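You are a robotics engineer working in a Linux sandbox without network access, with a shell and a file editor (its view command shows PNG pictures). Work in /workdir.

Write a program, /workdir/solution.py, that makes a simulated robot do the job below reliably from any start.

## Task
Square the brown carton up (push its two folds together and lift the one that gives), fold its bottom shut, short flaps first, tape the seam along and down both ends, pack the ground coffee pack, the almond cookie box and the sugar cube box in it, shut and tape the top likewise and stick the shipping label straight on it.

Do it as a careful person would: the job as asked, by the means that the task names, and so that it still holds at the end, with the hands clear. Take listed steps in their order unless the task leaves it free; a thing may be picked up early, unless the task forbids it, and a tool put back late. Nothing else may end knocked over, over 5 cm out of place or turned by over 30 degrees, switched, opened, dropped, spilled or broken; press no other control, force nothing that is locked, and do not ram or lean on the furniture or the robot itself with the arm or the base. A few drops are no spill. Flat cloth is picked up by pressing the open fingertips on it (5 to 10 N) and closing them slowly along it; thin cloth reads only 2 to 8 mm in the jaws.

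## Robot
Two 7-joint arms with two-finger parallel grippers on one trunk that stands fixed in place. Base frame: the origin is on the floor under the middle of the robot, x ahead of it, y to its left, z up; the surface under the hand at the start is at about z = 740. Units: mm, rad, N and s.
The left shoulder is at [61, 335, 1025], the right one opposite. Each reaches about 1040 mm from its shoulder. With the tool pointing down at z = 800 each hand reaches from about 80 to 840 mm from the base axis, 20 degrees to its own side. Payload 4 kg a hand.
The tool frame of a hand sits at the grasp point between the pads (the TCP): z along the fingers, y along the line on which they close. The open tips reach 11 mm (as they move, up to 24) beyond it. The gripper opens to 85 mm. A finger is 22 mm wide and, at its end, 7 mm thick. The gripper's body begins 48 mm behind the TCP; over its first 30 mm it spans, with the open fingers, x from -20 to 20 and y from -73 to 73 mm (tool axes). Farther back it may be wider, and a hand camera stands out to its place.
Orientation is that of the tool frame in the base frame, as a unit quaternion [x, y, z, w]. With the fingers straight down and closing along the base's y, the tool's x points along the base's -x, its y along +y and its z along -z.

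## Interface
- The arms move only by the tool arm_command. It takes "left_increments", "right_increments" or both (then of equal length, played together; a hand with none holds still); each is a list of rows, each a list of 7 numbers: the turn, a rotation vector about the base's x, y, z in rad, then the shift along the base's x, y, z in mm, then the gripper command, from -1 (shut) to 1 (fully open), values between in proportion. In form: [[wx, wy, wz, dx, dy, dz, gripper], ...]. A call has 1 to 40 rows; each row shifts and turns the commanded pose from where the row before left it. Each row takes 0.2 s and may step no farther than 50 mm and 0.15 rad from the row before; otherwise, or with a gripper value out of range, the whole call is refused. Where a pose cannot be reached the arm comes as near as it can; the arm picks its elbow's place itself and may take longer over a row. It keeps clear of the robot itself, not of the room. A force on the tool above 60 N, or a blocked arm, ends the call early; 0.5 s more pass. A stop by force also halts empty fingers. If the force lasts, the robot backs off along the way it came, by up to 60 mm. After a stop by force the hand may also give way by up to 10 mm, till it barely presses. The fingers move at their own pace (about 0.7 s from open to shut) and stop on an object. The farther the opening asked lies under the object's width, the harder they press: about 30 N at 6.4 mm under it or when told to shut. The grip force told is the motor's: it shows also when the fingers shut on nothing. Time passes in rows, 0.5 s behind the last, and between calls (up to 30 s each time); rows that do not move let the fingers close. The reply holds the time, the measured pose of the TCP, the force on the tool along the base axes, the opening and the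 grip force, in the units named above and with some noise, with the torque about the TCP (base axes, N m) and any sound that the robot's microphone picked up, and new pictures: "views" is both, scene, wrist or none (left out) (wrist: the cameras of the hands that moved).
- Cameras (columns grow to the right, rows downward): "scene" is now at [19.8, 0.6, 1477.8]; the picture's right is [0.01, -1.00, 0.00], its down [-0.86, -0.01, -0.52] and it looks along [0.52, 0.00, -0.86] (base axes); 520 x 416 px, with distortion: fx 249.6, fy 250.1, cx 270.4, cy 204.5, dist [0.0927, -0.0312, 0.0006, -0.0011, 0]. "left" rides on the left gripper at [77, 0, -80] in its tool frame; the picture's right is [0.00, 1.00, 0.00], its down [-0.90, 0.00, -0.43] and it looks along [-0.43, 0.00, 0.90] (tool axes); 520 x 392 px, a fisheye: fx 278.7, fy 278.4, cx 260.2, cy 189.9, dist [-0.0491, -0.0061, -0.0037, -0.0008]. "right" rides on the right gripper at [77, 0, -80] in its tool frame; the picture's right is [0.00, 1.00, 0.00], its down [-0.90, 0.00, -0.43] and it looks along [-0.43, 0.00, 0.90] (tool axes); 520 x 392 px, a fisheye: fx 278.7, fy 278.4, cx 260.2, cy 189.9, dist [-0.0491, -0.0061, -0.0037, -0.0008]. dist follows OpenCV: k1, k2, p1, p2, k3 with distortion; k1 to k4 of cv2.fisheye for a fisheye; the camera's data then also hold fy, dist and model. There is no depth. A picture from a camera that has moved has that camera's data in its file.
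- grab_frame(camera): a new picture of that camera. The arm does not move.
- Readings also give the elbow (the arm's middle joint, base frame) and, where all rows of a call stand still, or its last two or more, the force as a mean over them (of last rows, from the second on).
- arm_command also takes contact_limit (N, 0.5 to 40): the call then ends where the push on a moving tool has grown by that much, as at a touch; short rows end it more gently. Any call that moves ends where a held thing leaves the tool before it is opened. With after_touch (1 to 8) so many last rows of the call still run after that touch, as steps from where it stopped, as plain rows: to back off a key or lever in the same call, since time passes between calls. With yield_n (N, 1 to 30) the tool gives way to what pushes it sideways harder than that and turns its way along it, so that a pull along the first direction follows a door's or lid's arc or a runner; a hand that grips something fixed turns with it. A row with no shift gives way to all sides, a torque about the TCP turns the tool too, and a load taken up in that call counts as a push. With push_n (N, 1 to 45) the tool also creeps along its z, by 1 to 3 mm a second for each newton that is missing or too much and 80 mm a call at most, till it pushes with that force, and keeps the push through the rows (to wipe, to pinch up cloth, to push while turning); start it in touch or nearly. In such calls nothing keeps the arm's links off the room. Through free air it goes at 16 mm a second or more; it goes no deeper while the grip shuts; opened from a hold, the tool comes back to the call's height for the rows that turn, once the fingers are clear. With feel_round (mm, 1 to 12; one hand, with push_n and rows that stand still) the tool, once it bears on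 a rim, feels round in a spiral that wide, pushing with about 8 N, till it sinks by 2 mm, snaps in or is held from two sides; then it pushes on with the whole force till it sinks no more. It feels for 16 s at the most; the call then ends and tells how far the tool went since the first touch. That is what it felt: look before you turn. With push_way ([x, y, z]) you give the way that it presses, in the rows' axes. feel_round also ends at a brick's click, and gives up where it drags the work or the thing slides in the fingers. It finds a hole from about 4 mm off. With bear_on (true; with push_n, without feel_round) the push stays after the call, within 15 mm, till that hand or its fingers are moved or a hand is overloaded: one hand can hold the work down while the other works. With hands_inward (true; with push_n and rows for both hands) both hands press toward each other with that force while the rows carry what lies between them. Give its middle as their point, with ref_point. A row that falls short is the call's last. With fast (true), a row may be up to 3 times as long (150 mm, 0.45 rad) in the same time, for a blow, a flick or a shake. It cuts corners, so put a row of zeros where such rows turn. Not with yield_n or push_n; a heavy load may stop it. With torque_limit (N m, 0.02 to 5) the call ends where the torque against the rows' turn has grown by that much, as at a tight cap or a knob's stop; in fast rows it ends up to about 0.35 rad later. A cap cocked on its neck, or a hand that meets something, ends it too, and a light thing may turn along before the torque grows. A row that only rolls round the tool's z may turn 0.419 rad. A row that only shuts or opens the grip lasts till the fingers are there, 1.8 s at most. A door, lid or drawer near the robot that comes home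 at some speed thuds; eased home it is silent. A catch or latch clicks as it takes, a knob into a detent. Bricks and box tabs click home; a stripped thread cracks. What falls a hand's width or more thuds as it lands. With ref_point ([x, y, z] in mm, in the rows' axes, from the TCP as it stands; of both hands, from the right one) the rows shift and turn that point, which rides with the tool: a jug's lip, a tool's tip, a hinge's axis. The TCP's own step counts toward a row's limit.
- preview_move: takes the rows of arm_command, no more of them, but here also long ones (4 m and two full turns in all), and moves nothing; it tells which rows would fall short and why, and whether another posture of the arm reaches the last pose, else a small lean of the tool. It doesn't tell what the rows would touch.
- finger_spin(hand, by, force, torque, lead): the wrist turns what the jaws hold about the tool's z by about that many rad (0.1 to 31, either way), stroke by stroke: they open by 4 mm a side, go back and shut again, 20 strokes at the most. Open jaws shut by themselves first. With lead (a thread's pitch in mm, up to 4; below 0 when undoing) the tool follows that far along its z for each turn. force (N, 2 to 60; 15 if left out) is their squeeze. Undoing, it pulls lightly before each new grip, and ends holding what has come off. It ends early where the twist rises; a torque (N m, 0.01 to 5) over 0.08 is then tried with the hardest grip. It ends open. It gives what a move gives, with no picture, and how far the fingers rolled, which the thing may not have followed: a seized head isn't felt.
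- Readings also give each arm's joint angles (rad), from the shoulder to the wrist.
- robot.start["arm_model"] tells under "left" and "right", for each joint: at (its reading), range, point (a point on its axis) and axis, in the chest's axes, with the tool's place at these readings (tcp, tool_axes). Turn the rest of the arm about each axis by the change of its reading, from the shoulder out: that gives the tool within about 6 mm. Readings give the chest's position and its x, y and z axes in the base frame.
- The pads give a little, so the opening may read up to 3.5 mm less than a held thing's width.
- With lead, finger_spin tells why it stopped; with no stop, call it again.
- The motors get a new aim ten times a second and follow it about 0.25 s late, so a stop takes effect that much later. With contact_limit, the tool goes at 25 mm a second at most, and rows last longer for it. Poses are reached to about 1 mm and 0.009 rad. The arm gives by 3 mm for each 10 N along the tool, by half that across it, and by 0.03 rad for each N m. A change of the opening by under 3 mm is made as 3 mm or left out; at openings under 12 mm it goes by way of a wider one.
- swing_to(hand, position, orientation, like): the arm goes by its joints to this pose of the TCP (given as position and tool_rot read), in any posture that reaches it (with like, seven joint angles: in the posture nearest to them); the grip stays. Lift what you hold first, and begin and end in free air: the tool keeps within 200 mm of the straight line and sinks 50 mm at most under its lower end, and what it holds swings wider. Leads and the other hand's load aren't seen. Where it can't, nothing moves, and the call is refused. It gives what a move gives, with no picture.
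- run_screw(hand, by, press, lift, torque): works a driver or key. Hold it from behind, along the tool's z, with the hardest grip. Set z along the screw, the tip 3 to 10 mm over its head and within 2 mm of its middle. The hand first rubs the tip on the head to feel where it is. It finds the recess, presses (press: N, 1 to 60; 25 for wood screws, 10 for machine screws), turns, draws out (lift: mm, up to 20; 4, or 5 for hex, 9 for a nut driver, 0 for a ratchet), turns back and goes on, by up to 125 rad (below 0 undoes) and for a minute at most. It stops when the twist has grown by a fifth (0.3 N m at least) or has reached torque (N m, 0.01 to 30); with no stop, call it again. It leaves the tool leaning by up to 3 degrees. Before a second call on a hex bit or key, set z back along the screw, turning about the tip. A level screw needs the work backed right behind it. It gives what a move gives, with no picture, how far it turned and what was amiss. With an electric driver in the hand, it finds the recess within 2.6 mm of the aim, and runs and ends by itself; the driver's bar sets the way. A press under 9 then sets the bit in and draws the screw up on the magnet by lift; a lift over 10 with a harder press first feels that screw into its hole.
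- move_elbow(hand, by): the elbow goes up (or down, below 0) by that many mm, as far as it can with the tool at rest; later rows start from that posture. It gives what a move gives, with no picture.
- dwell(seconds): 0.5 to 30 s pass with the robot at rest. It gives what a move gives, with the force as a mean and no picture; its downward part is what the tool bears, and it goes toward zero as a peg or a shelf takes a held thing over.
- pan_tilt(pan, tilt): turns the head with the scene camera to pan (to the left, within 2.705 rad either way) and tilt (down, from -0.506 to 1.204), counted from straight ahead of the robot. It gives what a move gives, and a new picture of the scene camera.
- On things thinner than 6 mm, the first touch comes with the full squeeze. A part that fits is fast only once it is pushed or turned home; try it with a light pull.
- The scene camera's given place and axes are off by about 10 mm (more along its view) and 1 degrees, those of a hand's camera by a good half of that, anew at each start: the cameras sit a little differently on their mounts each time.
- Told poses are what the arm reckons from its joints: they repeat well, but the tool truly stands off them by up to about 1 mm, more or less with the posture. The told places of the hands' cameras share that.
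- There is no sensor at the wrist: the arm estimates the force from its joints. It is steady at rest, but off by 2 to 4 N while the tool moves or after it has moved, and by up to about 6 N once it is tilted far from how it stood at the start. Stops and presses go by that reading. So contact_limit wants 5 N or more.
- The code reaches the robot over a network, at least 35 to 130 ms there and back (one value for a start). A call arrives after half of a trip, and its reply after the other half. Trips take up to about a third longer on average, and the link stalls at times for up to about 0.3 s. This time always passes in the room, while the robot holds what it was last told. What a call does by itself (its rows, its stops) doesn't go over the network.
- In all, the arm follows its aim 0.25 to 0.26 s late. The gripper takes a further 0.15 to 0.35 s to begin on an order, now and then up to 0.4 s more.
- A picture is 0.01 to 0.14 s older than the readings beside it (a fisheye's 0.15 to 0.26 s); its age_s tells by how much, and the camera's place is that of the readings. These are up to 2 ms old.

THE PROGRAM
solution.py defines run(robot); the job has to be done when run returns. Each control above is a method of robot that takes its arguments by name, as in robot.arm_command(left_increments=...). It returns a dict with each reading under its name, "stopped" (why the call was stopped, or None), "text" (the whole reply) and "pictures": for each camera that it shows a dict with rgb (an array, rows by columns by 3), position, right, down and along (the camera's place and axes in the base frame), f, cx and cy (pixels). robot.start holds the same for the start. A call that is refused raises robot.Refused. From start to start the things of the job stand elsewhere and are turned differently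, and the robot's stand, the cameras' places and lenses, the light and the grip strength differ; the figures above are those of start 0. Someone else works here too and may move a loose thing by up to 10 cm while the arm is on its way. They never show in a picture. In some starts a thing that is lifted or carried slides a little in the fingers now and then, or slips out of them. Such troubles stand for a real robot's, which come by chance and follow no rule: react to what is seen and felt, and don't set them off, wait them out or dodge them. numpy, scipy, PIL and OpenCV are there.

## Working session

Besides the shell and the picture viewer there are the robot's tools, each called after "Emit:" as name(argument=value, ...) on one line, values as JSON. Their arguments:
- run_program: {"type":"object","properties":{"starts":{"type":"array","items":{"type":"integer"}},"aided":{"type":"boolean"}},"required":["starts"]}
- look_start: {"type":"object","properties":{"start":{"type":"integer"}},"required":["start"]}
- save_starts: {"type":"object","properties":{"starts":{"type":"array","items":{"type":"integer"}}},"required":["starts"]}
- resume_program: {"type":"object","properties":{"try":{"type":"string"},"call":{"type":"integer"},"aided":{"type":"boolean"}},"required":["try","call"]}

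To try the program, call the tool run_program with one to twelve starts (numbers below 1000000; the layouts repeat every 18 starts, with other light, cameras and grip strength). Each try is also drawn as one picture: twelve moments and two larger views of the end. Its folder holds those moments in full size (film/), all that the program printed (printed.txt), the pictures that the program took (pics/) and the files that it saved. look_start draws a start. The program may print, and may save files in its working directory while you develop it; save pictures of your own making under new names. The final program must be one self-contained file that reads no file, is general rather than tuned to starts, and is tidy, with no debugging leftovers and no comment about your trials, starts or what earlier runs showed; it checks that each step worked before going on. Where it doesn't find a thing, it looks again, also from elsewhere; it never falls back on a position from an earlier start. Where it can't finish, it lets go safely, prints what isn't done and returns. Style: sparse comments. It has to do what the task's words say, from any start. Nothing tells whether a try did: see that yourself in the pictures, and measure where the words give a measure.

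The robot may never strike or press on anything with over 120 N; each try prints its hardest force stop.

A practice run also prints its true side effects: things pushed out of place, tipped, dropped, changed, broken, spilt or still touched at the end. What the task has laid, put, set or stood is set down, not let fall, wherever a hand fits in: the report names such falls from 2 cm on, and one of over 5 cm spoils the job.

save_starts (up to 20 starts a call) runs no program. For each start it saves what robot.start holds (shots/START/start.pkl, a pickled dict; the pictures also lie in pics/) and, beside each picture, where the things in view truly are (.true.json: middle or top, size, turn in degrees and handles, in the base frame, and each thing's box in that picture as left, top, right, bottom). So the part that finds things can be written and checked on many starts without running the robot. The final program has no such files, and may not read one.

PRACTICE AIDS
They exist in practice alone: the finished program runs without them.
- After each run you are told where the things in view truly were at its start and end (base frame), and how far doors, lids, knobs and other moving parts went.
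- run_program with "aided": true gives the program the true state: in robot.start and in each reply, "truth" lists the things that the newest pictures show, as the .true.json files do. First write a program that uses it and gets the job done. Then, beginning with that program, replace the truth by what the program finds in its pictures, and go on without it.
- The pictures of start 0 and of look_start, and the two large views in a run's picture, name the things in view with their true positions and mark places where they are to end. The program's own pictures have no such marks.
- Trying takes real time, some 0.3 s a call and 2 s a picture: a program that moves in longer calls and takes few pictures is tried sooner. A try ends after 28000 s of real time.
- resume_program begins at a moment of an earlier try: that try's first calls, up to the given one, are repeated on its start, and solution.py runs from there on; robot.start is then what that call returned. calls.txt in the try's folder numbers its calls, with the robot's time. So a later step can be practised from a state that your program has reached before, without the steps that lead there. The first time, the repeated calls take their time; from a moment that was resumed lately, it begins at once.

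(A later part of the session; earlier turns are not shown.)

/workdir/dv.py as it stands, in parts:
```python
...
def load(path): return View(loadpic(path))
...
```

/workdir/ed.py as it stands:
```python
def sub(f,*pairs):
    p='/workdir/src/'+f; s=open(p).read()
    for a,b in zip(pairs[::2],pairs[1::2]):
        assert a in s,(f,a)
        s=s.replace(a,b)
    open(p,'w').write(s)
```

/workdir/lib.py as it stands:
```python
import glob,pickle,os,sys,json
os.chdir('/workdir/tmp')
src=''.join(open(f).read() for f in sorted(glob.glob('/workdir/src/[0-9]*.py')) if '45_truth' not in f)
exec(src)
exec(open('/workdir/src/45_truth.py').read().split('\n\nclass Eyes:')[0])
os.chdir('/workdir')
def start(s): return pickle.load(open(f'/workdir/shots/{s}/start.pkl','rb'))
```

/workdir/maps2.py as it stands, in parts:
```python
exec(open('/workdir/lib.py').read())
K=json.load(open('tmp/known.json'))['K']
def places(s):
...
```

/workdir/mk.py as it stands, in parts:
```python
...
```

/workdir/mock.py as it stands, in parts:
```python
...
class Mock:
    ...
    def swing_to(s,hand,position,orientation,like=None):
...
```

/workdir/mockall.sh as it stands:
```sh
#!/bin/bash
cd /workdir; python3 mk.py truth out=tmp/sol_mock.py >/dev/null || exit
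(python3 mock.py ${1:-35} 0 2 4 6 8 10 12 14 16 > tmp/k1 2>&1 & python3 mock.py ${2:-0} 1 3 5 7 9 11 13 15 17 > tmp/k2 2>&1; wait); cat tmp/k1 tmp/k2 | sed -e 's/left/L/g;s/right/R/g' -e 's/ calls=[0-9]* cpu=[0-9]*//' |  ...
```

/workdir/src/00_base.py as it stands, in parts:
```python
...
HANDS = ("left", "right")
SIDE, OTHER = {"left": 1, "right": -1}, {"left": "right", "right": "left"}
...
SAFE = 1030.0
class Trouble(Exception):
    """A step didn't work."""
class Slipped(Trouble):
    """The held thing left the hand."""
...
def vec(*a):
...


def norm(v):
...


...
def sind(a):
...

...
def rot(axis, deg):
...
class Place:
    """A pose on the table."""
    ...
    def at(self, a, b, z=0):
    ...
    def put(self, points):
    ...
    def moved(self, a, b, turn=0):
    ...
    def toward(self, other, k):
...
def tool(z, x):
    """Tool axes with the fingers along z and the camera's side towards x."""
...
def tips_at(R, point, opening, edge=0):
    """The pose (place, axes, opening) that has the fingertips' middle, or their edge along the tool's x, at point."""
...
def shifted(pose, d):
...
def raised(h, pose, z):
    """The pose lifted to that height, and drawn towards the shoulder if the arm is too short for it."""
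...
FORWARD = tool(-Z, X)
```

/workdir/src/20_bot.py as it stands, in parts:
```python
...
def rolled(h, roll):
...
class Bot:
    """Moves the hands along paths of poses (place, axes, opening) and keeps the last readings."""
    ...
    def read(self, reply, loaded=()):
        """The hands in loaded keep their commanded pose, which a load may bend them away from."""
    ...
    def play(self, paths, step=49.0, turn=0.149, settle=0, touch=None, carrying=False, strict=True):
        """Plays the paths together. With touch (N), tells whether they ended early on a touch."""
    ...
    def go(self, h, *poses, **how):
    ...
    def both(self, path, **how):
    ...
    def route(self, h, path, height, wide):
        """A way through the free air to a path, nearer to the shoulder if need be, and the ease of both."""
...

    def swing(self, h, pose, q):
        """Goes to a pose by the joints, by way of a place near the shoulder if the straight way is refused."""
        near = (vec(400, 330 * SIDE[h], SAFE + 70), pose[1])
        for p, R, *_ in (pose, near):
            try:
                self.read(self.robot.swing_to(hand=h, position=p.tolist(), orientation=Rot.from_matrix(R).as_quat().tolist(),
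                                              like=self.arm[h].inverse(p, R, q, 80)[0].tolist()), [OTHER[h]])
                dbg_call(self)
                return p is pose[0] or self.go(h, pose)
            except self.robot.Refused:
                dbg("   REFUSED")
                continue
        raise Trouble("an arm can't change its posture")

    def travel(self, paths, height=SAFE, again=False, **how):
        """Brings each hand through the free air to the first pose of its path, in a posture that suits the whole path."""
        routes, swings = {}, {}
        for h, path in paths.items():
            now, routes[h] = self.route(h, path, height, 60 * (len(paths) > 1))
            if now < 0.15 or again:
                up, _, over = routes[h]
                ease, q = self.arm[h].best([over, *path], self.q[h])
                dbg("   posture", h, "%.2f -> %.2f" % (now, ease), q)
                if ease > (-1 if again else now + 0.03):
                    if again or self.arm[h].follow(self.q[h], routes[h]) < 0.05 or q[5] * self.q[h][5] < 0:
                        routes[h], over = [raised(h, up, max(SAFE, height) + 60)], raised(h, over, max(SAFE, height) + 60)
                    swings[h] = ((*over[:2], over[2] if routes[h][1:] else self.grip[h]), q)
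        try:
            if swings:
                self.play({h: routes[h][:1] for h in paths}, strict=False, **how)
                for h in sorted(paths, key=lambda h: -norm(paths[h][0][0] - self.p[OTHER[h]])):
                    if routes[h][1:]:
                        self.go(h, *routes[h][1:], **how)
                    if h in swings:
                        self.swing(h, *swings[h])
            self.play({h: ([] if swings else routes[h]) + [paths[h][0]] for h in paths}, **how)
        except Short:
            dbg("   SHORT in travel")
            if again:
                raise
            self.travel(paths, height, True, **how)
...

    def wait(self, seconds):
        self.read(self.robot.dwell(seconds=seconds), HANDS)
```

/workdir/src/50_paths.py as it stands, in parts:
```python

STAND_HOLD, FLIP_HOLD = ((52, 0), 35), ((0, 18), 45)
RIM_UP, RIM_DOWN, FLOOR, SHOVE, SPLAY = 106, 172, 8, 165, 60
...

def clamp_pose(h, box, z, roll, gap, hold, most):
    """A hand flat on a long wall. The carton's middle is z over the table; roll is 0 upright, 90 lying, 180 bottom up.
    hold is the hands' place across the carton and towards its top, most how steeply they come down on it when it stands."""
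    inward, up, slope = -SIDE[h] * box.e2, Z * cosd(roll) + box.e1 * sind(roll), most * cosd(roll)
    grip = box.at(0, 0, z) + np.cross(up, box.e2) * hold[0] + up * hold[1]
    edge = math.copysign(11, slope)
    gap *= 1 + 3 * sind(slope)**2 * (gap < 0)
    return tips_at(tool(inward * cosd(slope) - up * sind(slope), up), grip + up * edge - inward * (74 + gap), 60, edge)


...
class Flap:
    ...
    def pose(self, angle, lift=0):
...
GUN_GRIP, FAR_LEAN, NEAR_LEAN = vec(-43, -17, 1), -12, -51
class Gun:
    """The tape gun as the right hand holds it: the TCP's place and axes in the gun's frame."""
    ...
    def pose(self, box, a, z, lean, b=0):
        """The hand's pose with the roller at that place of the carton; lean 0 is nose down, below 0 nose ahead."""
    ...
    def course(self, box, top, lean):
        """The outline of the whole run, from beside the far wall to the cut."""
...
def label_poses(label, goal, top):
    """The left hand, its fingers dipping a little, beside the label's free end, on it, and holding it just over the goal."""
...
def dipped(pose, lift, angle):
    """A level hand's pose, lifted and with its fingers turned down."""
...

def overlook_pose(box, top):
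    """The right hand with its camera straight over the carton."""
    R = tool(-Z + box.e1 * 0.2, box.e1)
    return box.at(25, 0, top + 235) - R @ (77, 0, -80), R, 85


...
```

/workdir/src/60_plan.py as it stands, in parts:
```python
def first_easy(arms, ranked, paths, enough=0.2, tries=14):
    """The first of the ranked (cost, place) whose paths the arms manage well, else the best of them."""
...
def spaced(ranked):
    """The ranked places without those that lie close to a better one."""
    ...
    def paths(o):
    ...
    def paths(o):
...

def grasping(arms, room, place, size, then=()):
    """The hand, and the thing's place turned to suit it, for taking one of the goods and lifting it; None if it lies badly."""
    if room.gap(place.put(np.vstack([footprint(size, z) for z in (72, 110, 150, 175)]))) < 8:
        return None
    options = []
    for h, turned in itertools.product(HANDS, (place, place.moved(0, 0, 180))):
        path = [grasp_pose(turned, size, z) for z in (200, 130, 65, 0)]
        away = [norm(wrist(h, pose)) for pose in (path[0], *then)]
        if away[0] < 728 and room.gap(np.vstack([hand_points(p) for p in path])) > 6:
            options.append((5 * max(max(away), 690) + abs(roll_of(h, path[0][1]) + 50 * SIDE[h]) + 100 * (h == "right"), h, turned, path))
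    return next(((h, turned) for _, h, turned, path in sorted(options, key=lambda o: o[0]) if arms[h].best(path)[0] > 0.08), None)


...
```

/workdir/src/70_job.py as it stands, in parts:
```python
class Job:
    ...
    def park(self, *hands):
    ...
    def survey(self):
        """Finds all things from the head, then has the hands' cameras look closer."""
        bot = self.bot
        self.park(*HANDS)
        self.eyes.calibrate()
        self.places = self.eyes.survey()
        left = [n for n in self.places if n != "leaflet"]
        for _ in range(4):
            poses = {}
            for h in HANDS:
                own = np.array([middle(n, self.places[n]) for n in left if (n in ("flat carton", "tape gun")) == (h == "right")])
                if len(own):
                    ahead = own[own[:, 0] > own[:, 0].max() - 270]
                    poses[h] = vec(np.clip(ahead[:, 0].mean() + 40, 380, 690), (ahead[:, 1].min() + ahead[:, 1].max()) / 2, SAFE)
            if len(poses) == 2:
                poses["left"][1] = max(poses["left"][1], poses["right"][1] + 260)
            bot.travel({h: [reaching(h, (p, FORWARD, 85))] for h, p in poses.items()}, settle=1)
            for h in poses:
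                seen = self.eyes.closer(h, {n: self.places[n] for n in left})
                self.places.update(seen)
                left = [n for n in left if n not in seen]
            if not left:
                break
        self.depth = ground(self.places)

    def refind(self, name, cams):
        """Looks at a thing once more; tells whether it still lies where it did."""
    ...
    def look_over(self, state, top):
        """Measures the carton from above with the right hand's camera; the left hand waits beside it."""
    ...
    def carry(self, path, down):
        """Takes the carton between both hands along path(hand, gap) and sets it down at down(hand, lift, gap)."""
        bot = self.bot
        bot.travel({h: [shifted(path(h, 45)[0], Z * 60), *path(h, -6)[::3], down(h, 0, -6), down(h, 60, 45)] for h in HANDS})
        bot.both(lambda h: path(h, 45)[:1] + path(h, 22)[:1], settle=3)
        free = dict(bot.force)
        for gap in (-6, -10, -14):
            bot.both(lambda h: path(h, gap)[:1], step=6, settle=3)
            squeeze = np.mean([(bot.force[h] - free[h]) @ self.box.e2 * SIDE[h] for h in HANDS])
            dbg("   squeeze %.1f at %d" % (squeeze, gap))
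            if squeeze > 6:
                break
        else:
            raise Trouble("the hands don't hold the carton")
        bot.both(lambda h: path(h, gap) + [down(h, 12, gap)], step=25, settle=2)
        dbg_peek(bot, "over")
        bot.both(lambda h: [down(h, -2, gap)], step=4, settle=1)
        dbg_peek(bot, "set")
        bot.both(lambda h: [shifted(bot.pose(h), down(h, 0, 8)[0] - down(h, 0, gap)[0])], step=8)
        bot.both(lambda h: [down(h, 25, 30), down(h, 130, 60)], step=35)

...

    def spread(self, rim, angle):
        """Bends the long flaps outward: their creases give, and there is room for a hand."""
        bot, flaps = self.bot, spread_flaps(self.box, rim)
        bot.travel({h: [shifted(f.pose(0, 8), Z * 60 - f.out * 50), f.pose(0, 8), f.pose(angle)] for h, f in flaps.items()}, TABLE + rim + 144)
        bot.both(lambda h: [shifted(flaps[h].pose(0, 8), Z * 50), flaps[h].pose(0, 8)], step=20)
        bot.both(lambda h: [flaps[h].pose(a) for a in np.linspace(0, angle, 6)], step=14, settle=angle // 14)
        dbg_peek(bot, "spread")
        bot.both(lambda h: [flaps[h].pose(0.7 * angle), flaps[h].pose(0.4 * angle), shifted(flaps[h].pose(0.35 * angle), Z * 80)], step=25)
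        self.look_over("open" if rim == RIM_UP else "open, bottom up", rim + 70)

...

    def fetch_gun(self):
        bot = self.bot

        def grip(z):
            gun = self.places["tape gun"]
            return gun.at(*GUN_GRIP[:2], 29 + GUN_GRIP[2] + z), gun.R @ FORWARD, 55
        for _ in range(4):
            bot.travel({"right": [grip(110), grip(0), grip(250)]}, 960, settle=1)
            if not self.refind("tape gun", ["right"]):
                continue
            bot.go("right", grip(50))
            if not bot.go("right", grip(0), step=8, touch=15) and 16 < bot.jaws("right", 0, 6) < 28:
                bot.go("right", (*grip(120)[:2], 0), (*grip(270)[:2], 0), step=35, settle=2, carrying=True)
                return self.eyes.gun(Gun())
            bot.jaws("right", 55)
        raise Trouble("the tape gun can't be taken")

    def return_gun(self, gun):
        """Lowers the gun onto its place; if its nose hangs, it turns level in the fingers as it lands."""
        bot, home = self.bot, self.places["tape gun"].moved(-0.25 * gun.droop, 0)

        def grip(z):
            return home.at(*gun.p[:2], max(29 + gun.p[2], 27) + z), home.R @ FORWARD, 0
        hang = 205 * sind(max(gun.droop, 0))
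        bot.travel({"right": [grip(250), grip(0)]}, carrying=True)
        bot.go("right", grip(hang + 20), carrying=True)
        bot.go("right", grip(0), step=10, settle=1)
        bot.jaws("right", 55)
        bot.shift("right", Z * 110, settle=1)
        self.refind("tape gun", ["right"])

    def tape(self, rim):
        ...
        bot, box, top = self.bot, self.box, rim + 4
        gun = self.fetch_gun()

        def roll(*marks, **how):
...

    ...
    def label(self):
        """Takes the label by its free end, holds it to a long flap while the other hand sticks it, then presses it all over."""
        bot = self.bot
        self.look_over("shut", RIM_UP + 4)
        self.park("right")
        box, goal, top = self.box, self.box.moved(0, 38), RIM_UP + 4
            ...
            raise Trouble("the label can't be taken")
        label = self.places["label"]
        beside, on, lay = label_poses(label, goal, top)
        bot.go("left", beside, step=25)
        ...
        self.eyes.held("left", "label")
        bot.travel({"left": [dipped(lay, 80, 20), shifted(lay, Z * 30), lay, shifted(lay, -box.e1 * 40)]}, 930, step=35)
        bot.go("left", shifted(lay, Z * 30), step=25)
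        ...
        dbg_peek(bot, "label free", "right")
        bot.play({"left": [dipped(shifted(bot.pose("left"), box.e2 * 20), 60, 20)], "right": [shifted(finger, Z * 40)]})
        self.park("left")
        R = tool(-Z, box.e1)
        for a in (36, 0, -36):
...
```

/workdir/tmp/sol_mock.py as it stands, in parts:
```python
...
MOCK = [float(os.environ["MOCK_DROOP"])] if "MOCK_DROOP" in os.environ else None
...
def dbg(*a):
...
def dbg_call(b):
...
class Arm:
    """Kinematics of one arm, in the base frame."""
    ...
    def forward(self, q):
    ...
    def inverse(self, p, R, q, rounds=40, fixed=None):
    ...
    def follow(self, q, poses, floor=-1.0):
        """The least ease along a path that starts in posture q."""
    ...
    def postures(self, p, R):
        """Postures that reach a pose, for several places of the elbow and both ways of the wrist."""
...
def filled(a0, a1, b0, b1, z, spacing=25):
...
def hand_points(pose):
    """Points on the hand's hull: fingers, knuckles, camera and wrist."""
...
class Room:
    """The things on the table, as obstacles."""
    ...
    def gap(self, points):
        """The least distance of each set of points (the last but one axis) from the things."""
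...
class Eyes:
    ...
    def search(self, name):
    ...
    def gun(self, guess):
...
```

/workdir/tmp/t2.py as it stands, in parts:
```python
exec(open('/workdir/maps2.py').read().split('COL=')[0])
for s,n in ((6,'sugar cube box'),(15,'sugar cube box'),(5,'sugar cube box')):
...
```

```bash
cd /workdir && ls runs/032_start0/film | tr '\n' ' '; grep -n "left the tool" runs/032_start*/log.txt | cut -c6-130; python3 - <<'EOF'
import cv2,glob,numpy as np
f=sorted(glob.glob('/workdir/runs/032_start0/film/*.png'))
p=sorted(glob.glob('/workdir/runs/032_start0/pics/*.png'))
ims=[cv2.resize(cv2.imread(x),(520,400)) for x in (f[-2:]+p[-3:-2])]
cv2.imwrite('/workdir/tmp/m.png',np.hstack(ims)); print(f[-2:],p[-3:])
EOF
```

```text
00_0s.png 01_23s.png 02_44s.png 03_62s.png 04_97s.png 05_117s.png 06_148s.png 07_163s.png 08_204s.png 09_226s.png 10_278s.png 11_279s.png 032_start0/log.txt:91:#58 carry:1130 t=109 |l 486,-94,873 F1,-2,-3 w60 |r 553,-291,873 F-2,0,1 w59 STOP row 3 (left hand): th
032_start0/log.txt:189:#111 tape:1260 t=202 |l 423,-208,948 F-1,0,-2 w85 |r 546,-192,1114 F0,0,-3 w22 STOP row 3 (left hand):
032_start0/log.txt:265:#147 carry:1126 t=272 |l 465,-37,985 F1,-2,-2 w61 |r 474,-222,984 F-1,-1,-1 w59 STOP row 26 (right han
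032_start1/log.txt:71:#51 carry:1130 t=101 |l 485,-95,873 F1,-1,-0 w60 |r 552,-291,872 F2,0,2 w60 STOP row 3 (left hand): the
032_start1/log.txt:119:#78 shut:1180 t=160 |l 464,-186,934 F-1,1,3 w60 |r 490,-258,954 F0,-4,6 w61 STOP row 9 (left hand): th
032_start1/log.txt:169:#104 tape:1260 t=203 |l 406,-210,948 F1,-2,1 w85 |r 528,-191,1120 F2,1,-2 w22 STOP row 3 (left hand): 
032_start1/log.txt:251:#143 carry:1130 t=280 |l 453,-140,828 F0,-1,-1 w60 |r 506,-340,828 F1,-0,1 w60 STOP row 3 (left hand):
032_start1/log.txt:417:#239 tape:1260 t=462 |l 424,-241,882 F0,-0,-0 w85 |r 544,-221,1055 F1,-0,-1 w22 STOP row 3 (left hand)
032_start12/log.txt:140:#88 carry:1130 t=176 |l 485,-95,872 F-1,-1,-2 w60 |r 553,-292,873 F-1,-1,-2 w60 STOP row 3 (left hand
032_start12/log.txt:229:#137 tape:1260 t=260 |l 418,-212,950 F3,-1,-1 w85 |r 539,-190,1123 F1,-1,-7 w22 STOP row 3 (left hand
032_start12/log.txt:313:#178 carry:1130 t=342 |l 420,-124,828 F4,-1,-1 w60 |r 500,-316,829 F-1,0,-3 w60 STOP row 3 (left hand
032_start12/log.txt:493:#282 tape:1260 t=523 |l 396,-216,885 F2,1,-1 w85 |r 515,-186,1054 F1,-1,-6 w22 STOP row 3 (left hand)
032_start13/log.txt:69:#43 carry:1130 t=99 |l 484,-95,872 F-1,-2,2 w60 |r 554,-292,873 F-0,-2,3 w60 STOP row 3 (left hand): t
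032_start13/log.txt:174:#99 tape:1260 t=193 |l 420,-207,950 F0,1,1 w85 |r 543,-191,1114 F1,-3,2 w22 STOP row 3 (left hand): t
032_start13/log.txt:256:#137 carry:1126 t=266 |l 468,-36,988 F-1,-0,3 w60 |r 476,-223,986 F0,-6,2 w60 STOP row 29 (left hand)
032_start13/log.txt:264:#142 carry:1130 t=275 |l 441,-101,828 F-0,-1,2 w60 |r 498,-298,828 F1,0,4 w60 STOP row 3 (left hand):
032_start13/log.txt:444:#244 tape:1260 t=446 |l 418,-189,886 F1,0,-0 w85 |r 544,-182,1043 F0,-4,5 w22 STOP row 3 (left hand):
032_start15/log.txt:74:#50 carry:1130 t=90 |l 485,-96,873 F-0,0,4 w60 |r 553,-291,872 F-1,-0,2 w60 STOP row 3 (left hand): th
032_start15/log.txt:186:#109 tape:1260 t=196 |l 408,-221,949 F-0,-2,1 w85 |r 530,-202,1114 F-0,-2,-1 w22 STOP row 3 (left han
032_start15/log.txt:270:#150 carry:1130 t=274 |l 458,-119,828 F-0,-1,2 w59 |r 503,-320,829 F-0,-2,0 w59 STOP row 3 (right han
032_start15/log.txt:449:#253 tape:1260 t=452 |l 428,-239,884 F1,-0,1 w85 |r 550,-230,1046 F1,-2,2 w22 STOP row 3 (left hand):
032_start2/log.txt:52:#36 square:1092 t=60 |l 464,19,950 F0,-0,0 w50 |r 458,-43,962 F0,-1,1 w50 STOP row 5 (left hand): the h
032_start2/log.txt:100:#59 carry:1130 t=115 |l 432,-25,872 F-0,-1,-0 w60 |r 538,-202,872 F-0,0,-3 w60 STOP row 3 (right hand)
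032_start2/log.txt:207:#115 tape:1260 t=216 |l 378,-162,952 F1,-2,0 w85 |r 499,-122,1114 F-0,1,-4 w22 STOP row 3 (left hand):
032_start2/log.txt:296:#157 carry:1130 t=297 |l 367,-41,828 F1,-2,-1 w60 |r 473,-218,829 F0,0,-2 w59 STOP row 3 (left hand): 
032_start2/log.txt:480:#262 tape:1260 t=481 |l 363,-148,887 F0,0,-0 w85 |r 494,-131,1061 F-0,-0,-5 w22 STOP row 3 (left hand)
032_start3/log.txt:99:#62 carry:1130 t=128 |l 497,-94,872 F2,-0,-2 w60 |r 561,-292,873 F0,2,-0 w60 STOP row 3 (left hand): th
032_start3/log.txt:195:#114 tape:1260 t=226 |l 418,-220,948 F-0,1,1 w85 |r 536,-195,1125 F2,2,-2 w22 STOP row 3 (left hand): 
032_start3/log.txt:263:#146 carry:1126 t=289 |l 461,-34,980 F2,2,-2 w60 |r 470,-223,982 F2,-1,1 w60 STOP row 21 (left hand): 
032_start3/log.txt:271:#151 carry:1130 t=299 |l 436,-144,828 F1,-0,-3 w60 |r 502,-337,828 F-0,2,-2 w60 STOP row 3 (left hand)
032_start5/log.txt:80:#54 carry:1130 t=107 |l 556,-87,872 F-1,-0,0 w59 |r 605,-288,872 F1,-1,2 w59 STOP row 3 (left hand): th
032_start5/log.txt:130:#82 shut:1180 t=156 |l 523,-161,929 F-0,-1,1 w60 |r 551,-273,975 F0,-2,2 w60 STOP row 5 (right hand): 
032_start6/log.txt:81:#54 carry:1130 t=114 |l 546,-97,872 F1,-1,1 w60 |r 596,-298,872 F-2,1,1 w59 STOP row 3 (left hand): the
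032_start6/log.txt:170:#103 tape:1260 t=200 |l 466,-203,948 F2,-1,1 w85 |r 585,-185,1123 F1,2,-2 w22 STOP row 2 (left hand): 
032_start6/log.txt:247:#140 carry:1130 t=280 |l 491,-120,828 F2,1,0 w60 |r 548,-319,828 F1,0,1 w59 STOP row 3 (left hand): th
032_start6/log.txt:416:#239 tape:1260 t=458 |l 460,-220,883 F2,-0,1 w85 |r 580,-196,1055 F0,0,0 w22 STOP row 3 (left hand): t
032_start8/log.txt:88:#62 carry:1130 t=109 |l 484,-94,873 F1,-1,-1 w60 |r 553,-293,873 F-4,-0,-1 w60 STOP row 3 (left hand): 
032_start8/log.txt:193:#118 tape:1260 t=212 |l 419,-212,950 F1,0,-2 w85 |r 544,-196,1119 F-4,2,-5 w22 STOP row 3 (left hand):
032_start8/log.txt:266:#154 carry:1130 t=282 |l 431,-150,828 F1,-1,-1 w59 |r 488,-350,828 F-4,-1,-2 w59 STOP row 3 (right han
032_start8/log.txt:352:#206 pick:1332 t=375 |l 450,380,1060 F-0,0,-0 w85 |r 508,9,903 F0,-1,-0 w47 STOP row 5 (right hand): t
['/workdir/runs/032_start0/film/10_278s.png', '/workdir/runs/032_start0/film/11_279s.png'] ['/workdir/runs/032_start0/pics/173_scene.png', '/workdir/runs/032_start0/pics/174_left.png', '/workdir/runs/032_start0/pics/175_right.png']
```

View /workdir/tmp/m.png

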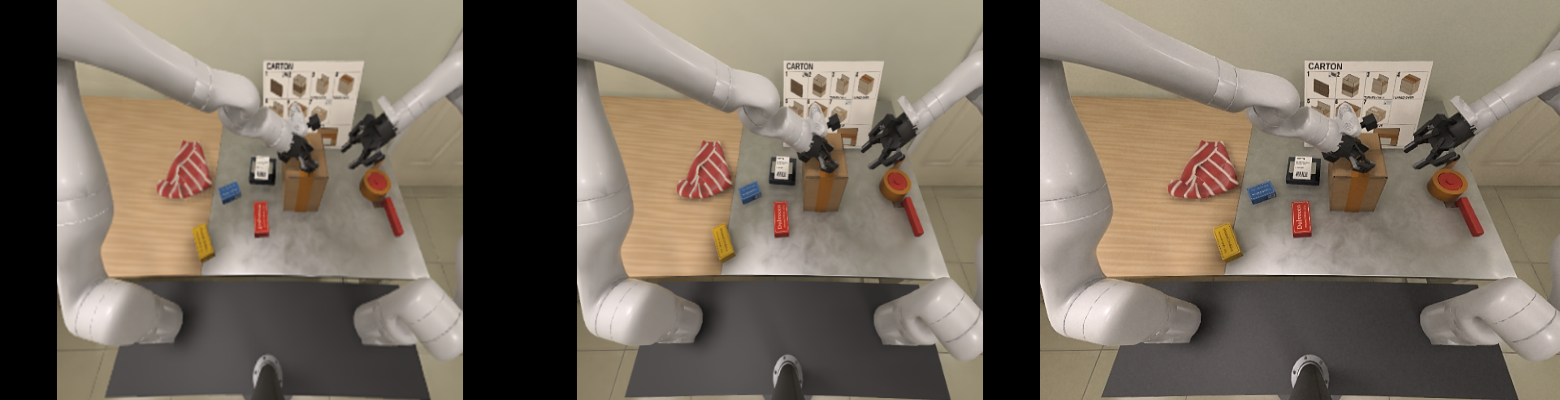

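```bash
cd /workdir && cat > tmp/t3.py <<'EOF'
exec(open('/workdir/maps2.py').read().split('COL=')[0])
import re
def poses(label,goal,top,angle,side,dip):
    d = rot(Z, -angle) @ X
    R, corner = tool(d, side*np.cross(Z, d)), -39 * X - 12 * d
    dp=lambda pose,lift,a:(pose[0]+Z*lift,pose[1]@rot(X,a*side),pose[2])
    on = tips_at(label.R @ R @ rot(X, 8*side), label.put(corner + Z * 75), 30)
    beside=shifted(on, label.R @ d * -44)
    lay=tips_at(goal.R @ R @ rot(X, dip*side), goal.put(corner + Z * (top + 10)), 0)
    return [dp(beside,145,27),dp(beside,50,6),beside,on,dp(on,125,27),dp(lay,80,20),shifted(lay,Z*30),lay,shifted(lay,-goal.e1*40),dp(lay,60,20)]
def best(arm,P):
    out={1:(-1,None),-1:(-1,None)}
    for q in arm.postures(*P[0][:2]):
        k=1 if q[5]>0 else -1; e=arm.follow(q,P,out[k][0])
        if e>out[k][0]: out[k]=(e,q)
    return out
for s in range(18):
    P=places(s); arm=Arm(start(s),'left')
    m=re.findall(r'== 10 .*box (\S+) (\S+) (\S+)',open(f'tmp/mock{s}/log.txt').read())[0]; box=Place(*map(float,m))
    row=[]
    for angle,side in itertools.product((72,84),(1,-1)):
        o=best(arm,poses(P['label'],box.moved(0,38),110,angle,side,15)); row.append('%5.2f/%5.2f'%(o[1][0],o[-1][0]))
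    print('%2d'%s,' '.join(m),' | '.join(row))
EOF
python3 tmp/t3.py
```

```text
 0 460 -230 21.3  0.27/ 0.30 | -0.23/ 0.30 |  0.32/ 0.32 | -0.13/ 0.32
 1 470 -240 10.0  0.29/ 0.30 |  0.29/ 0.30 |  0.37/ 0.37 |  0.37/ 0.37
 2 420 -140 37.6 -1.00/-1.00 | -1.00/-1.00 |  0.00/-1.00 | -1.00/ 0.00
 3 400 -230 18.9  0.27/ 0.23 | -0.27/ 0.23 |  0.39/ 0.30 | -0.16/ 0.30
 4 460 -190 26.5  0.25/ 0.25 |  0.25/ 0.25 |  0.26/ 0.30 | -0.13/ 0.30
 5 530 -200 8.9  0.32/ 0.34 |  0.29/ 0.35 |  0.37/ 0.37 |  0.37/ 0.37
 6 520 -220 16.6  0.36/ 0.33 | -1.00/ 0.33 | -1.00/-1.00 | -1.00/-1.00
 7 430 -240 14.1  0.27/ 0.30 | -1.00/ 0.30 |  0.34/ 0.32 |  0.17/ 0.32
 8 480 -240 18.0  0.38/ 0.32 | -0.05/ 0.32 |  0.35/ 0.33 |  0.15/ 0.33
 9 540 -170 11.1  0.29/ 0.34 |  0.29/ 0.34 |  0.40/ 0.36 |  0.36/ 0.40
10 430 -160 33.8  0.10/-0.12 | -1.00/ 0.01 |  0.13/ 0.04 | -1.00/ 0.04
11 470 -240 10.0  0.29/ 0.32 |  0.02/ 0.32 |  0.36/ 0.35 |  0.35/ 0.36
12 460 -220 22.7  0.28/ 0.18 | -0.06/ 0.18 |  0.26/ 0.30 | -0.18/ 0.31
13 470 -200 15.1  0.24/ 0.11 | -1.00/ 0.11 | -1.00/-1.00 | -1.00/-1.00
14 430 -210 27.3  0.25/ 0.13 | -0.16/ 0.24 |  0.42/ 0.29 | -1.00/ 0.29
15 480 -220 11.6  0.05/ 0.32 |  0.01/ 0.32 |  0.36/ 0.36 |  0.36/ 0.36
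16 420 -280 18.1  0.22/ 0.31 | -0.27/ 0.31 |  0.34/ 0.33 | -0.16/ 0.33
17 420 -230 16.6  0.32/ 0.27 | -0.28/ 0.27 |  0.28/ 0.31 |  0.06/ 0.31
```

```bash
cd /workdir && for s in 1 2 15 3 12; do grep -B4 -m1 REFUSED runs/032_start$s/log.txt | grep -A2 "posture" | cut -c1-140; done; cat > tmp/exp.py <<'EOF'

def run(robot):
    bot = Bot(robot)
    def to(h, q):
        p, R = bot.arm[h].forward(vec(*q))[:2]
        t = bot.last["t"]
        try:
            bot.read(robot.swing_to(hand=h, position=p.tolist(), orientation=Rot.from_matrix(R).as_quat().tolist(), like=list(map(float, q))))
            dbg(h, "ok %.1f" % (bot.last["t"] - t), p.round(), bot.q[h]); return True
        except robot.Refused as e:
            dbg(h, "REFUSED", p.round(), str(e)[:300])
    def line(h, q1, n):
        q0 = bot.q[h].copy()
        for k in range(1, n + 1):
            if not to(h, q0 + (vec(*q1) - q0) * k / n): break
    for h, qs in CASES:
        for q in qs: to(h, q)
EOF
grep -A1 "^#323" runs/032_start12/log.txt | tail -1; grep -A1 "^#251" runs/032_start3/log.txt | tail -1
```

```text
   posture left -1.00 -> 0.14 [ 0.22  0.91 -1.2   2.05 -0.85 -0.81 -0.24]
#281 label:1378 t=538 |l 509,54,1090 F1,1,-1 w0 |r 450,-500,1059 F1,0,0 w85
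        q -0.31,0.25,-0.53,1.92,-1.10,0.74,0.20 e155,368,1433 g21 | -1.06,0.44,-0.98,1.46,0.36,1.44,0.07 e139,-486,1408 g0
   posture left -1.00 -> 0.01 [ 0.44  0.77 -1.2   2.31  2.1   1.25  2.46]
#308 label:1378 t=561 |l 477,216,1090 F-1,0,-1 w0 |r 450,-501,1060 F-0,-2,-2 w85
        q -1.15,0.27,-0.96,1.99,-0.92,0.96,0.32 e96,431,1432 g26 | -1.18,0.59,-1.33,1.45,0.58,1.54,-0.13 e139,-547,1377 g0
   posture left -1.00 -> 0.14 [ 0.18  0.91 -1.2   2.05 -0.83 -0.75 -0.21]
#295 label:1378 t=522 |l 621,120,1090 F3,0,3 w0 |r 450,-500,1060 F1,-1,0 w85
        q -0.36,0.42,-0.49,1.68,-0.94,0.73,0.04 e217,396,1410 g29 | -1.19,0.67,-1.46,1.46,0.67,1.59,-0.22 e144,-573,1358 g0
   posture right 0.07 -> 0.38 [-0.87  1.   -1.2   1.   -0.12  1.59 -1.08]
#251 tape:1242 t=481 |l 432,-280,853 F-2,1,16 w88 |r 357,-571,1090 F0,0,-6 w22
        q 0.91,1.36,-1.28,0.30,1.23,1.68,1.61 e320,13,1119 g4 | -1.45,0.94,-2.00,1.50,-2.23,-1.96,2.84 e85,-666,1278 g27
   posture left -1.00 -> 0.15 [1.11 0.48 0.   2.16 2.69 0.48 1.83]
#323 label:1378 t=595 |l 618,-27,1090 F3,-1,-2 w0 |r 451,-499,1060 F-0,0,0 w85
        q 0.14,0.52,-0.15,1.46,-1.01,0.85,0.01 e265,306,1391 g22 | -1.19,0.74,-1.56,1.45,0.74,1.65,-0.29 e152,-594,1340 g0
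        q 0.14,0.52,-0.15,1.46,-1.01,0.85,0.01 e265,306,1391 g22 | -1.19,0.74,-1.56,1.45,0.74,1.65,-0.29 e152,-594,1340 g0
        q 0.91,1.36,-1.28,0.30,1.23,1.68,1.61 e320,13,1119 g4 | -1.45,0.94,-2.00,1.50,-2.23,-1.96,2.84 e85,-666,1278 g27
```

```bash
cd /workdir && cat > tmp/e1.py <<'EOF'
exec(open('/workdir/ed.py').read())
s=open('/workdir/src/20_bot.py').read()
a=s.index('    def swing(self'); b=s.index('    def wait(')
s=s[:a]+'''    def swing(self, h, pose, q):
        """Goes to a pose by the joints, by way of a place near the shoulder if the straight way is refused; tells whether it got there."""
        def to(p, R, like):
            try:
                self.read(self.robot.swing_to(hand=h, position=p.tolist(), orientation=Rot.from_matrix(R).as_quat().tolist(), like=like.tolist()), [OTHER[h]])
                dbg_call(self)
                return True
            except self.robot.Refused as why:
                dbg("   REFUSED", str(why)[:200])
                return False
        there = self.arm[h].inverse(*pose[:2], q, 80)[0]
        if to(*pose[:2], there):
            return True
        near = vec(400, 330 * SIDE[h], SAFE + 70)
        ways = [(np.abs(way - there).max(), R, way) for R in (FORWARD, rolled(h, -60)) for way in self.arm[h].postures(near, R)]
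        return to(near, *min(ways, key=lambda w: w[0])[1:]) and to(*pose[:2], there)

    def travel(self, paths, height=SAFE, again=False, **how):
        """Brings each hand through the free air to the first pose of its path, in a posture that suits the whole path."""
        routes, swings, high = {}, {}, max(SAFE, height) + 60
        for h, path in paths.items():
            now, routes[h] = self.route(h, path, height, 60 * (len(paths) > 1))
            now *= 0.3 if self.q[h][5] < 0 < now and not how.get("carrying") else 1
            if now < (0.04 if how.get("carrying") else 0.15) or again:
                up, _, over = routes[h]
                ease, q = self.arm[h].best([over, *path], self.q[h])
                dbg("   posture", h, "%.2f -> %.2f" % (now, ease), q)
                if ease > (-1 if again else now + 0.03):
                    if again or self.arm[h].follow(self.q[h], routes[h]) < 0.05 or q[5] * self.q[h][5] < 0:
                        routes[h], over = [raised(h, up, high)], raised(h, over, high)
                    swings[h] = (over, q)
        try:
            if swings:
                self.play({h: routes[h][:1] for h in paths}, strict=False, **how)
                for h in sorted(paths, key=lambda h: -norm(paths[h][0][0] - self.p[OTHER[h]])):
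                    if routes[h][1:]:
                        self.go(h, *routes[h][1:], **how)
                    if h in swings and not self.swing(h, *swings[h]):
                        self.go(h, *self.route(h, paths[h], height, 0)[1], **how)
            self.play({h: ([] if swings else routes[h]) + [paths[h][0]] for h in paths}, **how)
        except Short:
            dbg("   SHORT in travel")
            if again:
                raise
            self.travel(paths, height, True, **how)
        self.aim.update({h: (self.p[h], self.R[h]) for h in paths})

'''+s[b:]
open('/workdir/src/20_bot.py','w').write(s)
sub('50_paths.py','''    gap *= 1 + 3 * sind(slope)**2 * (gap < 0)
''','''    gap *= 1.7 if gap < 0 and hold == FLIP_HOLD[0] else 1
''')
sub('70_job.py','moved(-0.25 * gun.droop, 0)','moved(0.3 * gun.droop, 0)',
'''        bot.both(lambda h: path(h, gap) + [down(h, 12, gap)], step=25, settle=2)
''','''        ways = {h: path(h, gap) + [down(h, 12, gap)] for h in HANDS}
        for k in range(0, len(ways["left"]), 5):
            bot.both(lambda h: ways[h][k:k + 5], step=22, turn=0.1, settle=1)
            give = norm(bot.p["left"] - bot.p["right"]) - norm(bot.aim["left"][0] - bot.aim["right"][0])
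            dbg("   give %.1f" % give)
            if give < 3 and not bot.last["stopped"] and not MOCK:
                raise Slipped("the carton slipped from between the hands")
''')
EOF
python3 tmp/e1.py; grep -A2 -h "carry:1126" runs/032_start{6,15}/log.txt | grep -v "^  " | cut -c1-110 | head -12
```

```text
#50 carry:1126 t=110 |l 552,-106,883 F-4,15,1 w62 |r 593,-290,885 F3,-15,1 w62
--
#135 carry:1126 t=274 |l 482,-65,1000 F-3,19,3 w62 |r 505,-252,1000 F4,-17,0 w62
#136 carry:1126 t=277 |l 495,-131,836 F-5,22,-1 w62 |r 548,-310,843 F9,-21,1 w62
--
#46 carry:1126 t=88 |l 490,-105,883 F-4,16,2 w61 |r 550,-283,886 F5,-18,1 w61
--
#145 carry:1126 t=268 |l 472,-58,1001 F-3,21,3 w61 |r 489,-246,1001 F3,-22,-2 w62
#146 carry:1126 t=271 |l 463,-130,837 F-6,23,2 w60 |r 503,-312,843 F6,-23,1 w61
```

```bash
cd /workdir && cat > tmp/e1.py <<'EOF'
exec(open('/workdir/ed.py').read())
sub('50_paths.py','''    gap *= 1.7 if gap < 0 and hold == FLIP_HOLD[0] else 1
''','''    gap *= max(firm, 1 + 3 * sind(slope)**2) if gap < 0 else 1
''','((52, 0), 35), ((0, 18), 45)','((52, 0), 35, 1), ((0, 18), 45, 2)','gap, hold, most):','gap, hold, most, firm):')
s=open('/workdir/src/70_job.py').read()
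s=s.replace('''            bot.travel({"right": [grip(110), grip(0), grip(250)]}, 960, settle=1)''','''            bot.travel({"right": [grip(110), grip(0), grip(250), *then]}, 960, settle=1)''')
s=s.replace('def fetch_gun(self):','def fetch_gun(self, then):').replace('gun = self.fetch_gun()','gun = self.fetch_gun(Gun(droop=np.mean(self.droops)).course(box, top, FAR_LEAN))')
a=s.index('        self.look_over("shut", RIM_UP + 4)\n        self.park("right")'); b=s.index('        label = self.places["label"]\n')
s=s[:a]+'''        top = RIM_UP + 4

        def way():
            beside, on, lay = label_poses(self.places["label"], self.box.moved(0, 38), top)
            return [dipped(beside, 145, 27), dipped(beside, 50, 6), beside, on, dipped(on, 125, 27), dipped(lay, 80, 20), lay, shifted(lay, -self.box.e1 * 40)]
        self.look_over("shut", top)
        if self.box.yaw > 22 and bot.arm["left"].best(way())[0] < 0.15:
            self.turn(Place(max(self.box.c[0], 440), self.box.c[1], 14))
            self.look_over("shut", top)
        self.park("right")
        box, goal = self.box, self.box.moved(0, 38)
        for _ in range(4):
            bot.travel({"left": way()}, 960)
            bot.go("left", way()[1], settle=1)
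            if self.refind("label", ["left"]):
                break
        else:
            raise Trouble("the label can't be taken")
'''+s[b:]
s=s.replace('''shifted(lay, -box.e1 * 40)]}, 930, step=35)''','''shifted(lay, -box.e1 * 40)]}, 930, step=35, carrying=True)''')
s=s.replace('''    def spread(self, rim, angle):''','''    def turn(self, spot):
        """Moves the upright carton to another place."""
        box = self.box
        self.carry(lambda h, gap: [clamp_pose(h, box.toward(spot, k), 55 + lift, 0, gap, *FLIP_HOLD) for k, lift in ((0, 0), (0, 12), (0.5, 12))],
                   lambda h, lift, gap: clamp_pose(h, spot, 55 + lift, 0, gap, *FLIP_HOLD))
        self.box = spot

    def spread(self, rim, angle):''')
s=s.replace('''        bot = self.bot
        top = RIM_UP + 4
''','''        bot, top = self.bot, RIM_UP + 4
''')
open('/workdir/src/70_job.py','w').write(s)
EOF
python3 tmp/e1.py; python3 - <<'EOF'
# true leaflets from the runs
import json,glob,re
L=json.load(open('/workdir/tmp/leaf.json'))
for r in glob.glob('/workdir/runs/0[23]*_start*/seen.jsonl'):
    s=int(re.search(r'start(\d+)',r)[1])%18
    for l in open(r):
        d=json.loads(l); t=d['truth'].get('carton leaflet')
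        if t: L[str(s)]=dict(centre=t['centre'],yaw=t['yaw']); break
json.dump(L,open('/workdir/tmp/leaf.json','w')); print({k:(v['centre'][:2],v['yaw']) for k,v in L.items()})
EOF
./mockall.sh
```

```text
{'6': ([1002.0, -212.0], -76.0), '15': ([842.0, -355.0], -78.0), '14': ([828.0, -241.0], -90.0), '12': ([824.0, -424.0], -88.0), '9': ([968.0, -137.0], -81.0), '2': ([702.0, -136.0], -93.0), '10': ([897.0, -79.0], -96.0), '4': ([790.0, -172.0], -94.0), '8': ([888.0, -339.0], -80.0), '13': ([863.0, -252.0], -108.0), '5': ([936.0, -257.0], -93.0), '0': ([785.0, -183.0], -91.0), '1': ([882.0, -168.0], -87.0), '3': ([794.0, -332.0], -77.0), '17': ([881.0, -159.0], -97.0)}
start 0 t=542 survL2 slidR1 carrR0 stanR0 spreL!2 shutL0 labeL2 labeL!3 
start 2 t=625 survL3 survR1 carrR1 carrL1 stanL!3 stanR0 tapeR1 carrR1 spreL!2 spreR0 pickL3 pickL1 shutL1 labeR1 labeL!2 labeL2 
     carry:1120 L UNR [4] -2; label:1402 L UNR [4] -16; label:1405 L UNR [4] -14; label:1409 L UNR [4] -6; label:1410 L UNR [4] -24
start 4 t=570 survR1 survL1 stanR2 carrR1 carrL2 stanL!3 stanR0 spreL!2 labeL1 labeL!2 
     stand:1145 hands 18
start 6 t=557 survL2 survR3 carrL2 carrL1 spreL!2 labeL1 labeL!3 
start 8 t=552 stanL!3 stanR0 spreL!2 labeL2 labeL!3 
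start 10 t=569 stanL!3 stanR1 spreL!2 carrR2 carrL0 labeL!2 labeR1 labeL2 labeL!3 
     label:1410 L limit [4] 0; label:1412 L UNR [4] -9; label:1412 L limit [4] 0
start 12 t=595 survL2 survR3 carrL2 carrL0 spreL!2 labeL1 labeL!3 
start 14 t=541 stanR2 carrR1 carrL0 stanL!3 stanR0 spreL!2 shutL0 labeL2 labeL!3 
     stand:1145 hands 18
start 16 t=562 survR3 carrR1 carrL1 stanR0 carrL0 spreL!3 pickL0 labeL!2 labeL2 labeL!3 
start 1 t=534 survR2 stanL!4 retuR1 spreL!2 labeL1 labeL2 
     tape:1304 R limit [6] 0; return_gun:1235 R limit [6] 0
start 3 t=607 survL2 survR3 squaR1 stanR1 carrR0 stanR0 carrL0 spreL!2 pickR!4 dragR!4 pickR1 labeL2 labeL!1 labeL!2 
     drag:1321 R limit [6] 0
start 5 t=559 survL2 carrL2 tapeR1 carrR1 carrL1 spreL!2 labeL1 labeL!2 
start 7 t=551 survR3 survL1 carrR0 carrL3 stanL!3 stanR0 spreL!2 shutL0 labeL1 labeL!3 
start 9 t=544 survR2 carrR1 tapeR1 carrR1 carrL1 spreL!2 labeL1 labeL1 
start 11 t=539 stanL!3 stanR1 retuR1 carrR1 spreL!2 spreR0 labeL1 labeL!3 
start 13 t=523 stanR1 carrR3 stanR0 spreL!2 shutL0 labeL1 labeL!2 
start 15 t=534 carrR1 carrL0 stanL!3 stanR0 spreL!2 labeL!2 labeL2 
     square:1086 R tape gun 4; square:1093 R tape gun 4
start 17 t=589 survL2 survR3 stanR1 carrR0 carrL2 stanL!3 stanR0 tapeR2 retuR1 carrR1 spreL!2 spreR0 labeR0 labeL1 labeL!1 labeL!2 
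     stand:1145 hands 18
```

```bash
cd /workdir && cat > tmp/e1.py <<'EOF'
exec(open('/workdir/ed.py').read())
sub('50_paths.py','''def overlook_pose(''','''def label_path(label, box):
    beside, on, lay = label_poses(label, box.moved(0, 38), RIM_UP + 4)
    return [dipped(beside, 145, 27), dipped(beside, 50, 6), beside, on, dipped(on, 125, 27), dipped(lay, 80, 20), lay, shifted(lay, -box.e1 * 40)]


def overlook_pose(''')
sub('60_plan.py','''def grasping(''','''def labelling_place(arms, places, box):
    """Where the carton has to stand so that the left hand can hold the label level over it."""
    room = Room(places)
    ranked = [(0, box)]
    for dx, dy, yaw in itertools.product((0, 25, 50, 75), (0, -25, -50, -75), (5, 15, 25)):
        o = Place(box.c[0] + dx, box.c[1] + dy, yaw)
        hands = np.vstack([hand_points(clamp_pose(h, o, 55, 0, gap, *FLIP_HOLD)) for h in HANDS for gap in (0, 30)])
        if room.gap(hands) > 8 and room.gap(o.put(filled(-104, 104, -74, 74, 5))) > 20:
            ranked.append((math.hypot(o.c[0] - 480, o.c[1] + 210) + abs(yaw - 15), o))
    return first_easy(arms, spaced(ranked), lambda o: [("left", label_path(places["label"], o))], 0.12)


def grasping(''')
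s=open('/workdir/src/70_job.py').read()
a=s.index('\n        def way():\n            beside'); b=s.index('            if self.refind("label"')
s=s[:a]+'''        self.look_over("shut", top)
        spot = labelling_place(bot.arm, self.places, self.box)
        if spot is not self.box:
            self.turn(spot)
            self.look_over("shut", top)
        self.park("right")
        box, goal = self.box, self.box.moved(0, 38)
        for _ in range(4):
            way = label_path(self.places["label"], box)
            bot.travel({"left": way}, 960)
            bot.go("left", way[1], settle=1)
'''+s[b:]
s=s.replace('''        self.park("left")
        R = tool(-Z, box.e1)''','''        bot.go("left", raised("left", tips_at(tool(-Z - box.e2 * 0.6, box.e1), box.at(0, 230, top + 100), 16), 0))
        R = tool(-Z, box.e1)''').replace('raised("left", tips_at(tool(-Z - box.e2 * 0.6, box.e1), box.at(0, 230, top + 100), 16), 0))','tips_at(tool(-Z - box.e2 * 0.5, box.e1), box.at(20, 220, top + 110), 16), strict=False)')
s=s.replace('''dipped(shifted(bot.pose("left"), box.e2 * 20), 60, 20)]''','''dipped(shifted(bot.pose("left"), box.e1 * 15), 60, 20)]''')
open('/workdir/src/70_job.py','w').write(s)
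sub('20_bot.py','''(0.04 if how.get("carrying") else 0.15)''','''(0.06 if how.get("carrying") else 0.15)''')
EOF
python3 tmp/e1.py; ./mockall.sh | grep -B1 "^   " | cut -c1-150; sed -n '/== 10/,$p' tmp/mock2/log.txt | grep try
```

```text
start 2 t=628 survL3 survR1 carrR1 carrL1 stanL!3 stanR0 tapeR1 carrR1 spreL!2 spreR0 pickL3 pickL1 shutL1 labeR1 labeL!3 labeL2 
     carry:1137 L UNR [4] -2
start 4 t=561 survR1 survL1 stanR2 carrR1 carrL2 stanL!3 stanR0 spreL!2 labeL1 
     stand:1162 hands 18
--
start 14 t=530 stanR2 carrR1 carrL0 stanL!3 stanR0 spreL!2 shutL0 labeL2 
     stand:1162 hands 18
--
start 1 t=528 survR2 stanL!4 retuR1 spreL!2 labeL1 
     tape:1321 R limit [6] 0; return_gun:1252 R limit [6] 0
start 3 t=599 survL2 survR3 squaR1 stanR1 carrR0 stanR0 carrL0 spreL!2 pickR!4 dragR!4 pickR1 labeL2 labeL!1 
     drag:1338 R limit [6] 0
--
start 15 t=552 carrR1 carrL0 stanL!3 stanR0 spreL!2 carrR1 labeL2 
     square:1103 R tape gun 4; square:1110 R tape gun 4
start 17 t=581 survL2 survR3 stanR1 carrR0 carrL2 stanL!3 stanR0 tapeR2 retuR1 carrR1 spreL!2 spreR0 labeR0 labeL1 labeL!1 
     stand:1162 hands 18
   try 420 -140 38 cost 0 ease -1.00
   try 445 -190 5 cost 50 ease 0.21
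```

```bash
cd /workdir && cat > data.py <<'EOF'
exec(open('/workdir/lib.py').read())
import re
def loadpic(path):
    path=path.replace('.png','')
    d=json.load(open(path+'.json')); d['rgb']=cv2.imread(path+'.png')[...,::-1].copy(); return d
def index(runs=('032','024','026')):
    out=[]
    for r in sorted(sum((glob.glob('/workdir/runs/%s_start*'%x) for x in runs),[])):
        pics=sorted(glob.glob(r+'/pics/*.png'),key=lambda p:int(os.path.basename(p).split('_')[0]))[3:]
        lines=[json.loads(l) for l in open(r+'/seen.jsonl')]
        if len(pics)!=len(lines): print('mismatch',r,len(pics),len(lines))
        for p,d in zip(pics,lines):
            assert d['cam'] in p,(p,d['cam'])
            d.update(pic=p,run=os.path.basename(r),s=int(r.split('start')[1])); out.append(d)
    return out
def sheet(ims,cols=3,out='/workdir/tmp/m.png'):
    h=max(i.shape[0] for i in ims); w=max(i.shape[1] for i in ims)
    ims=[np.pad(i,((0,h-i.shape[0]),(0,w-i.shape[1]),(0,0))) for i in ims]; ims+=[ims[0]*0]*(-len(ims)%cols)
    cv2.imwrite(out,np.vstack([np.hstack(ims[i:i+cols]) for i in range(0,len(ims),cols)]))
def tagged(d,scale=1):
    im=cv2.imread(d['pic']); im=cv2.resize(im,None,fx=scale,fy=scale,interpolation=cv2.INTER_AREA); cv2.putText(im,'%d %s %s'%(d['s'],d['tag'][:22],d['cam'][0]),(3,14),0,0.5,(0,255,0),1); return im
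EOF
python3 - <<'EOF'
exec(open('/workdir/data.py').read())
D=index(); from collections import Counter as C
print(C((d['tag'].split(' 2')[0].split(' 1')[0] if 'span' in d['tag'] else d['tag'],d['cam'][0]) for d in D if not d['tag'].startswith('peek')))
R=[d for d in D if d['run']=='032_start6' and not d['tag'].startswith('peek')]
seen=set(); L=[]
for d in R:
    k=(d['tag'],d['cam'])
    if k not in seen and (d['cam']!='scene' or d['tag']=='survey'): seen.add(k); L.append(d)
print(len(L)); sheet([tagged(d,0.75) for d in L[:12]],4)
sheet([tagged(d,0.75) for d in L[12:24]],4,'/workdir/tmp/m2.png')
EOF
```

```text
Counter({('gun', 'r'): 66, ('find flat carton', 'l'): 48, ('find flat carton', 'r'): 48, ('find flat carton', 's'): 47, ('find tape gun', 'r'): 44, ('carton open', 's'): 41, ('carton shut, bottom up', 's'): 27, ('carton open, bottom up', 'r'): 25, ('carton open, bottom up', 's'): 25, ('carton open', 'r'): 21, ('closer', 'l'): 20, ('carton open', 'l'): 20, ('carton shut', 's'): 20, ('find sugar cube box', 'l'): 17, ('calibrate', 'l'): 16, ('calibrate', 'r'): 16, ('survey', 's'): 16, ('closer', 'r'): 16, ('carton lying', 'r'): 16, ('carton lying', 's'): 16, ('carton shut, bottom up', 'l'): 15, ('find sugar cube box', 'r'): 13, ('carton shut, bottom up', 'r'): 12, ('carton shut', 'r'): 12, ('find ground coffee pack', 'l'): 11, ('held ground coffee pack', 'l'): 9, ('find almond cookie box', 'l'): 8, ('carton shut', 'l'): 8, ('find label', 'l'): 7, ('held label', 'l'): 7, ('held almond cookie box', 'l'): 6, ('held sugar cube box', 'l'): 5, ('find almond cookie box', 'r'): 5, ('held almond cookie box', 'r'): 5, ('find ground coffee pack', 'r'): 4, ('held sugar cube box', 'r'): 3, ('held ground coffee pack', 'r'): 2})
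25
```

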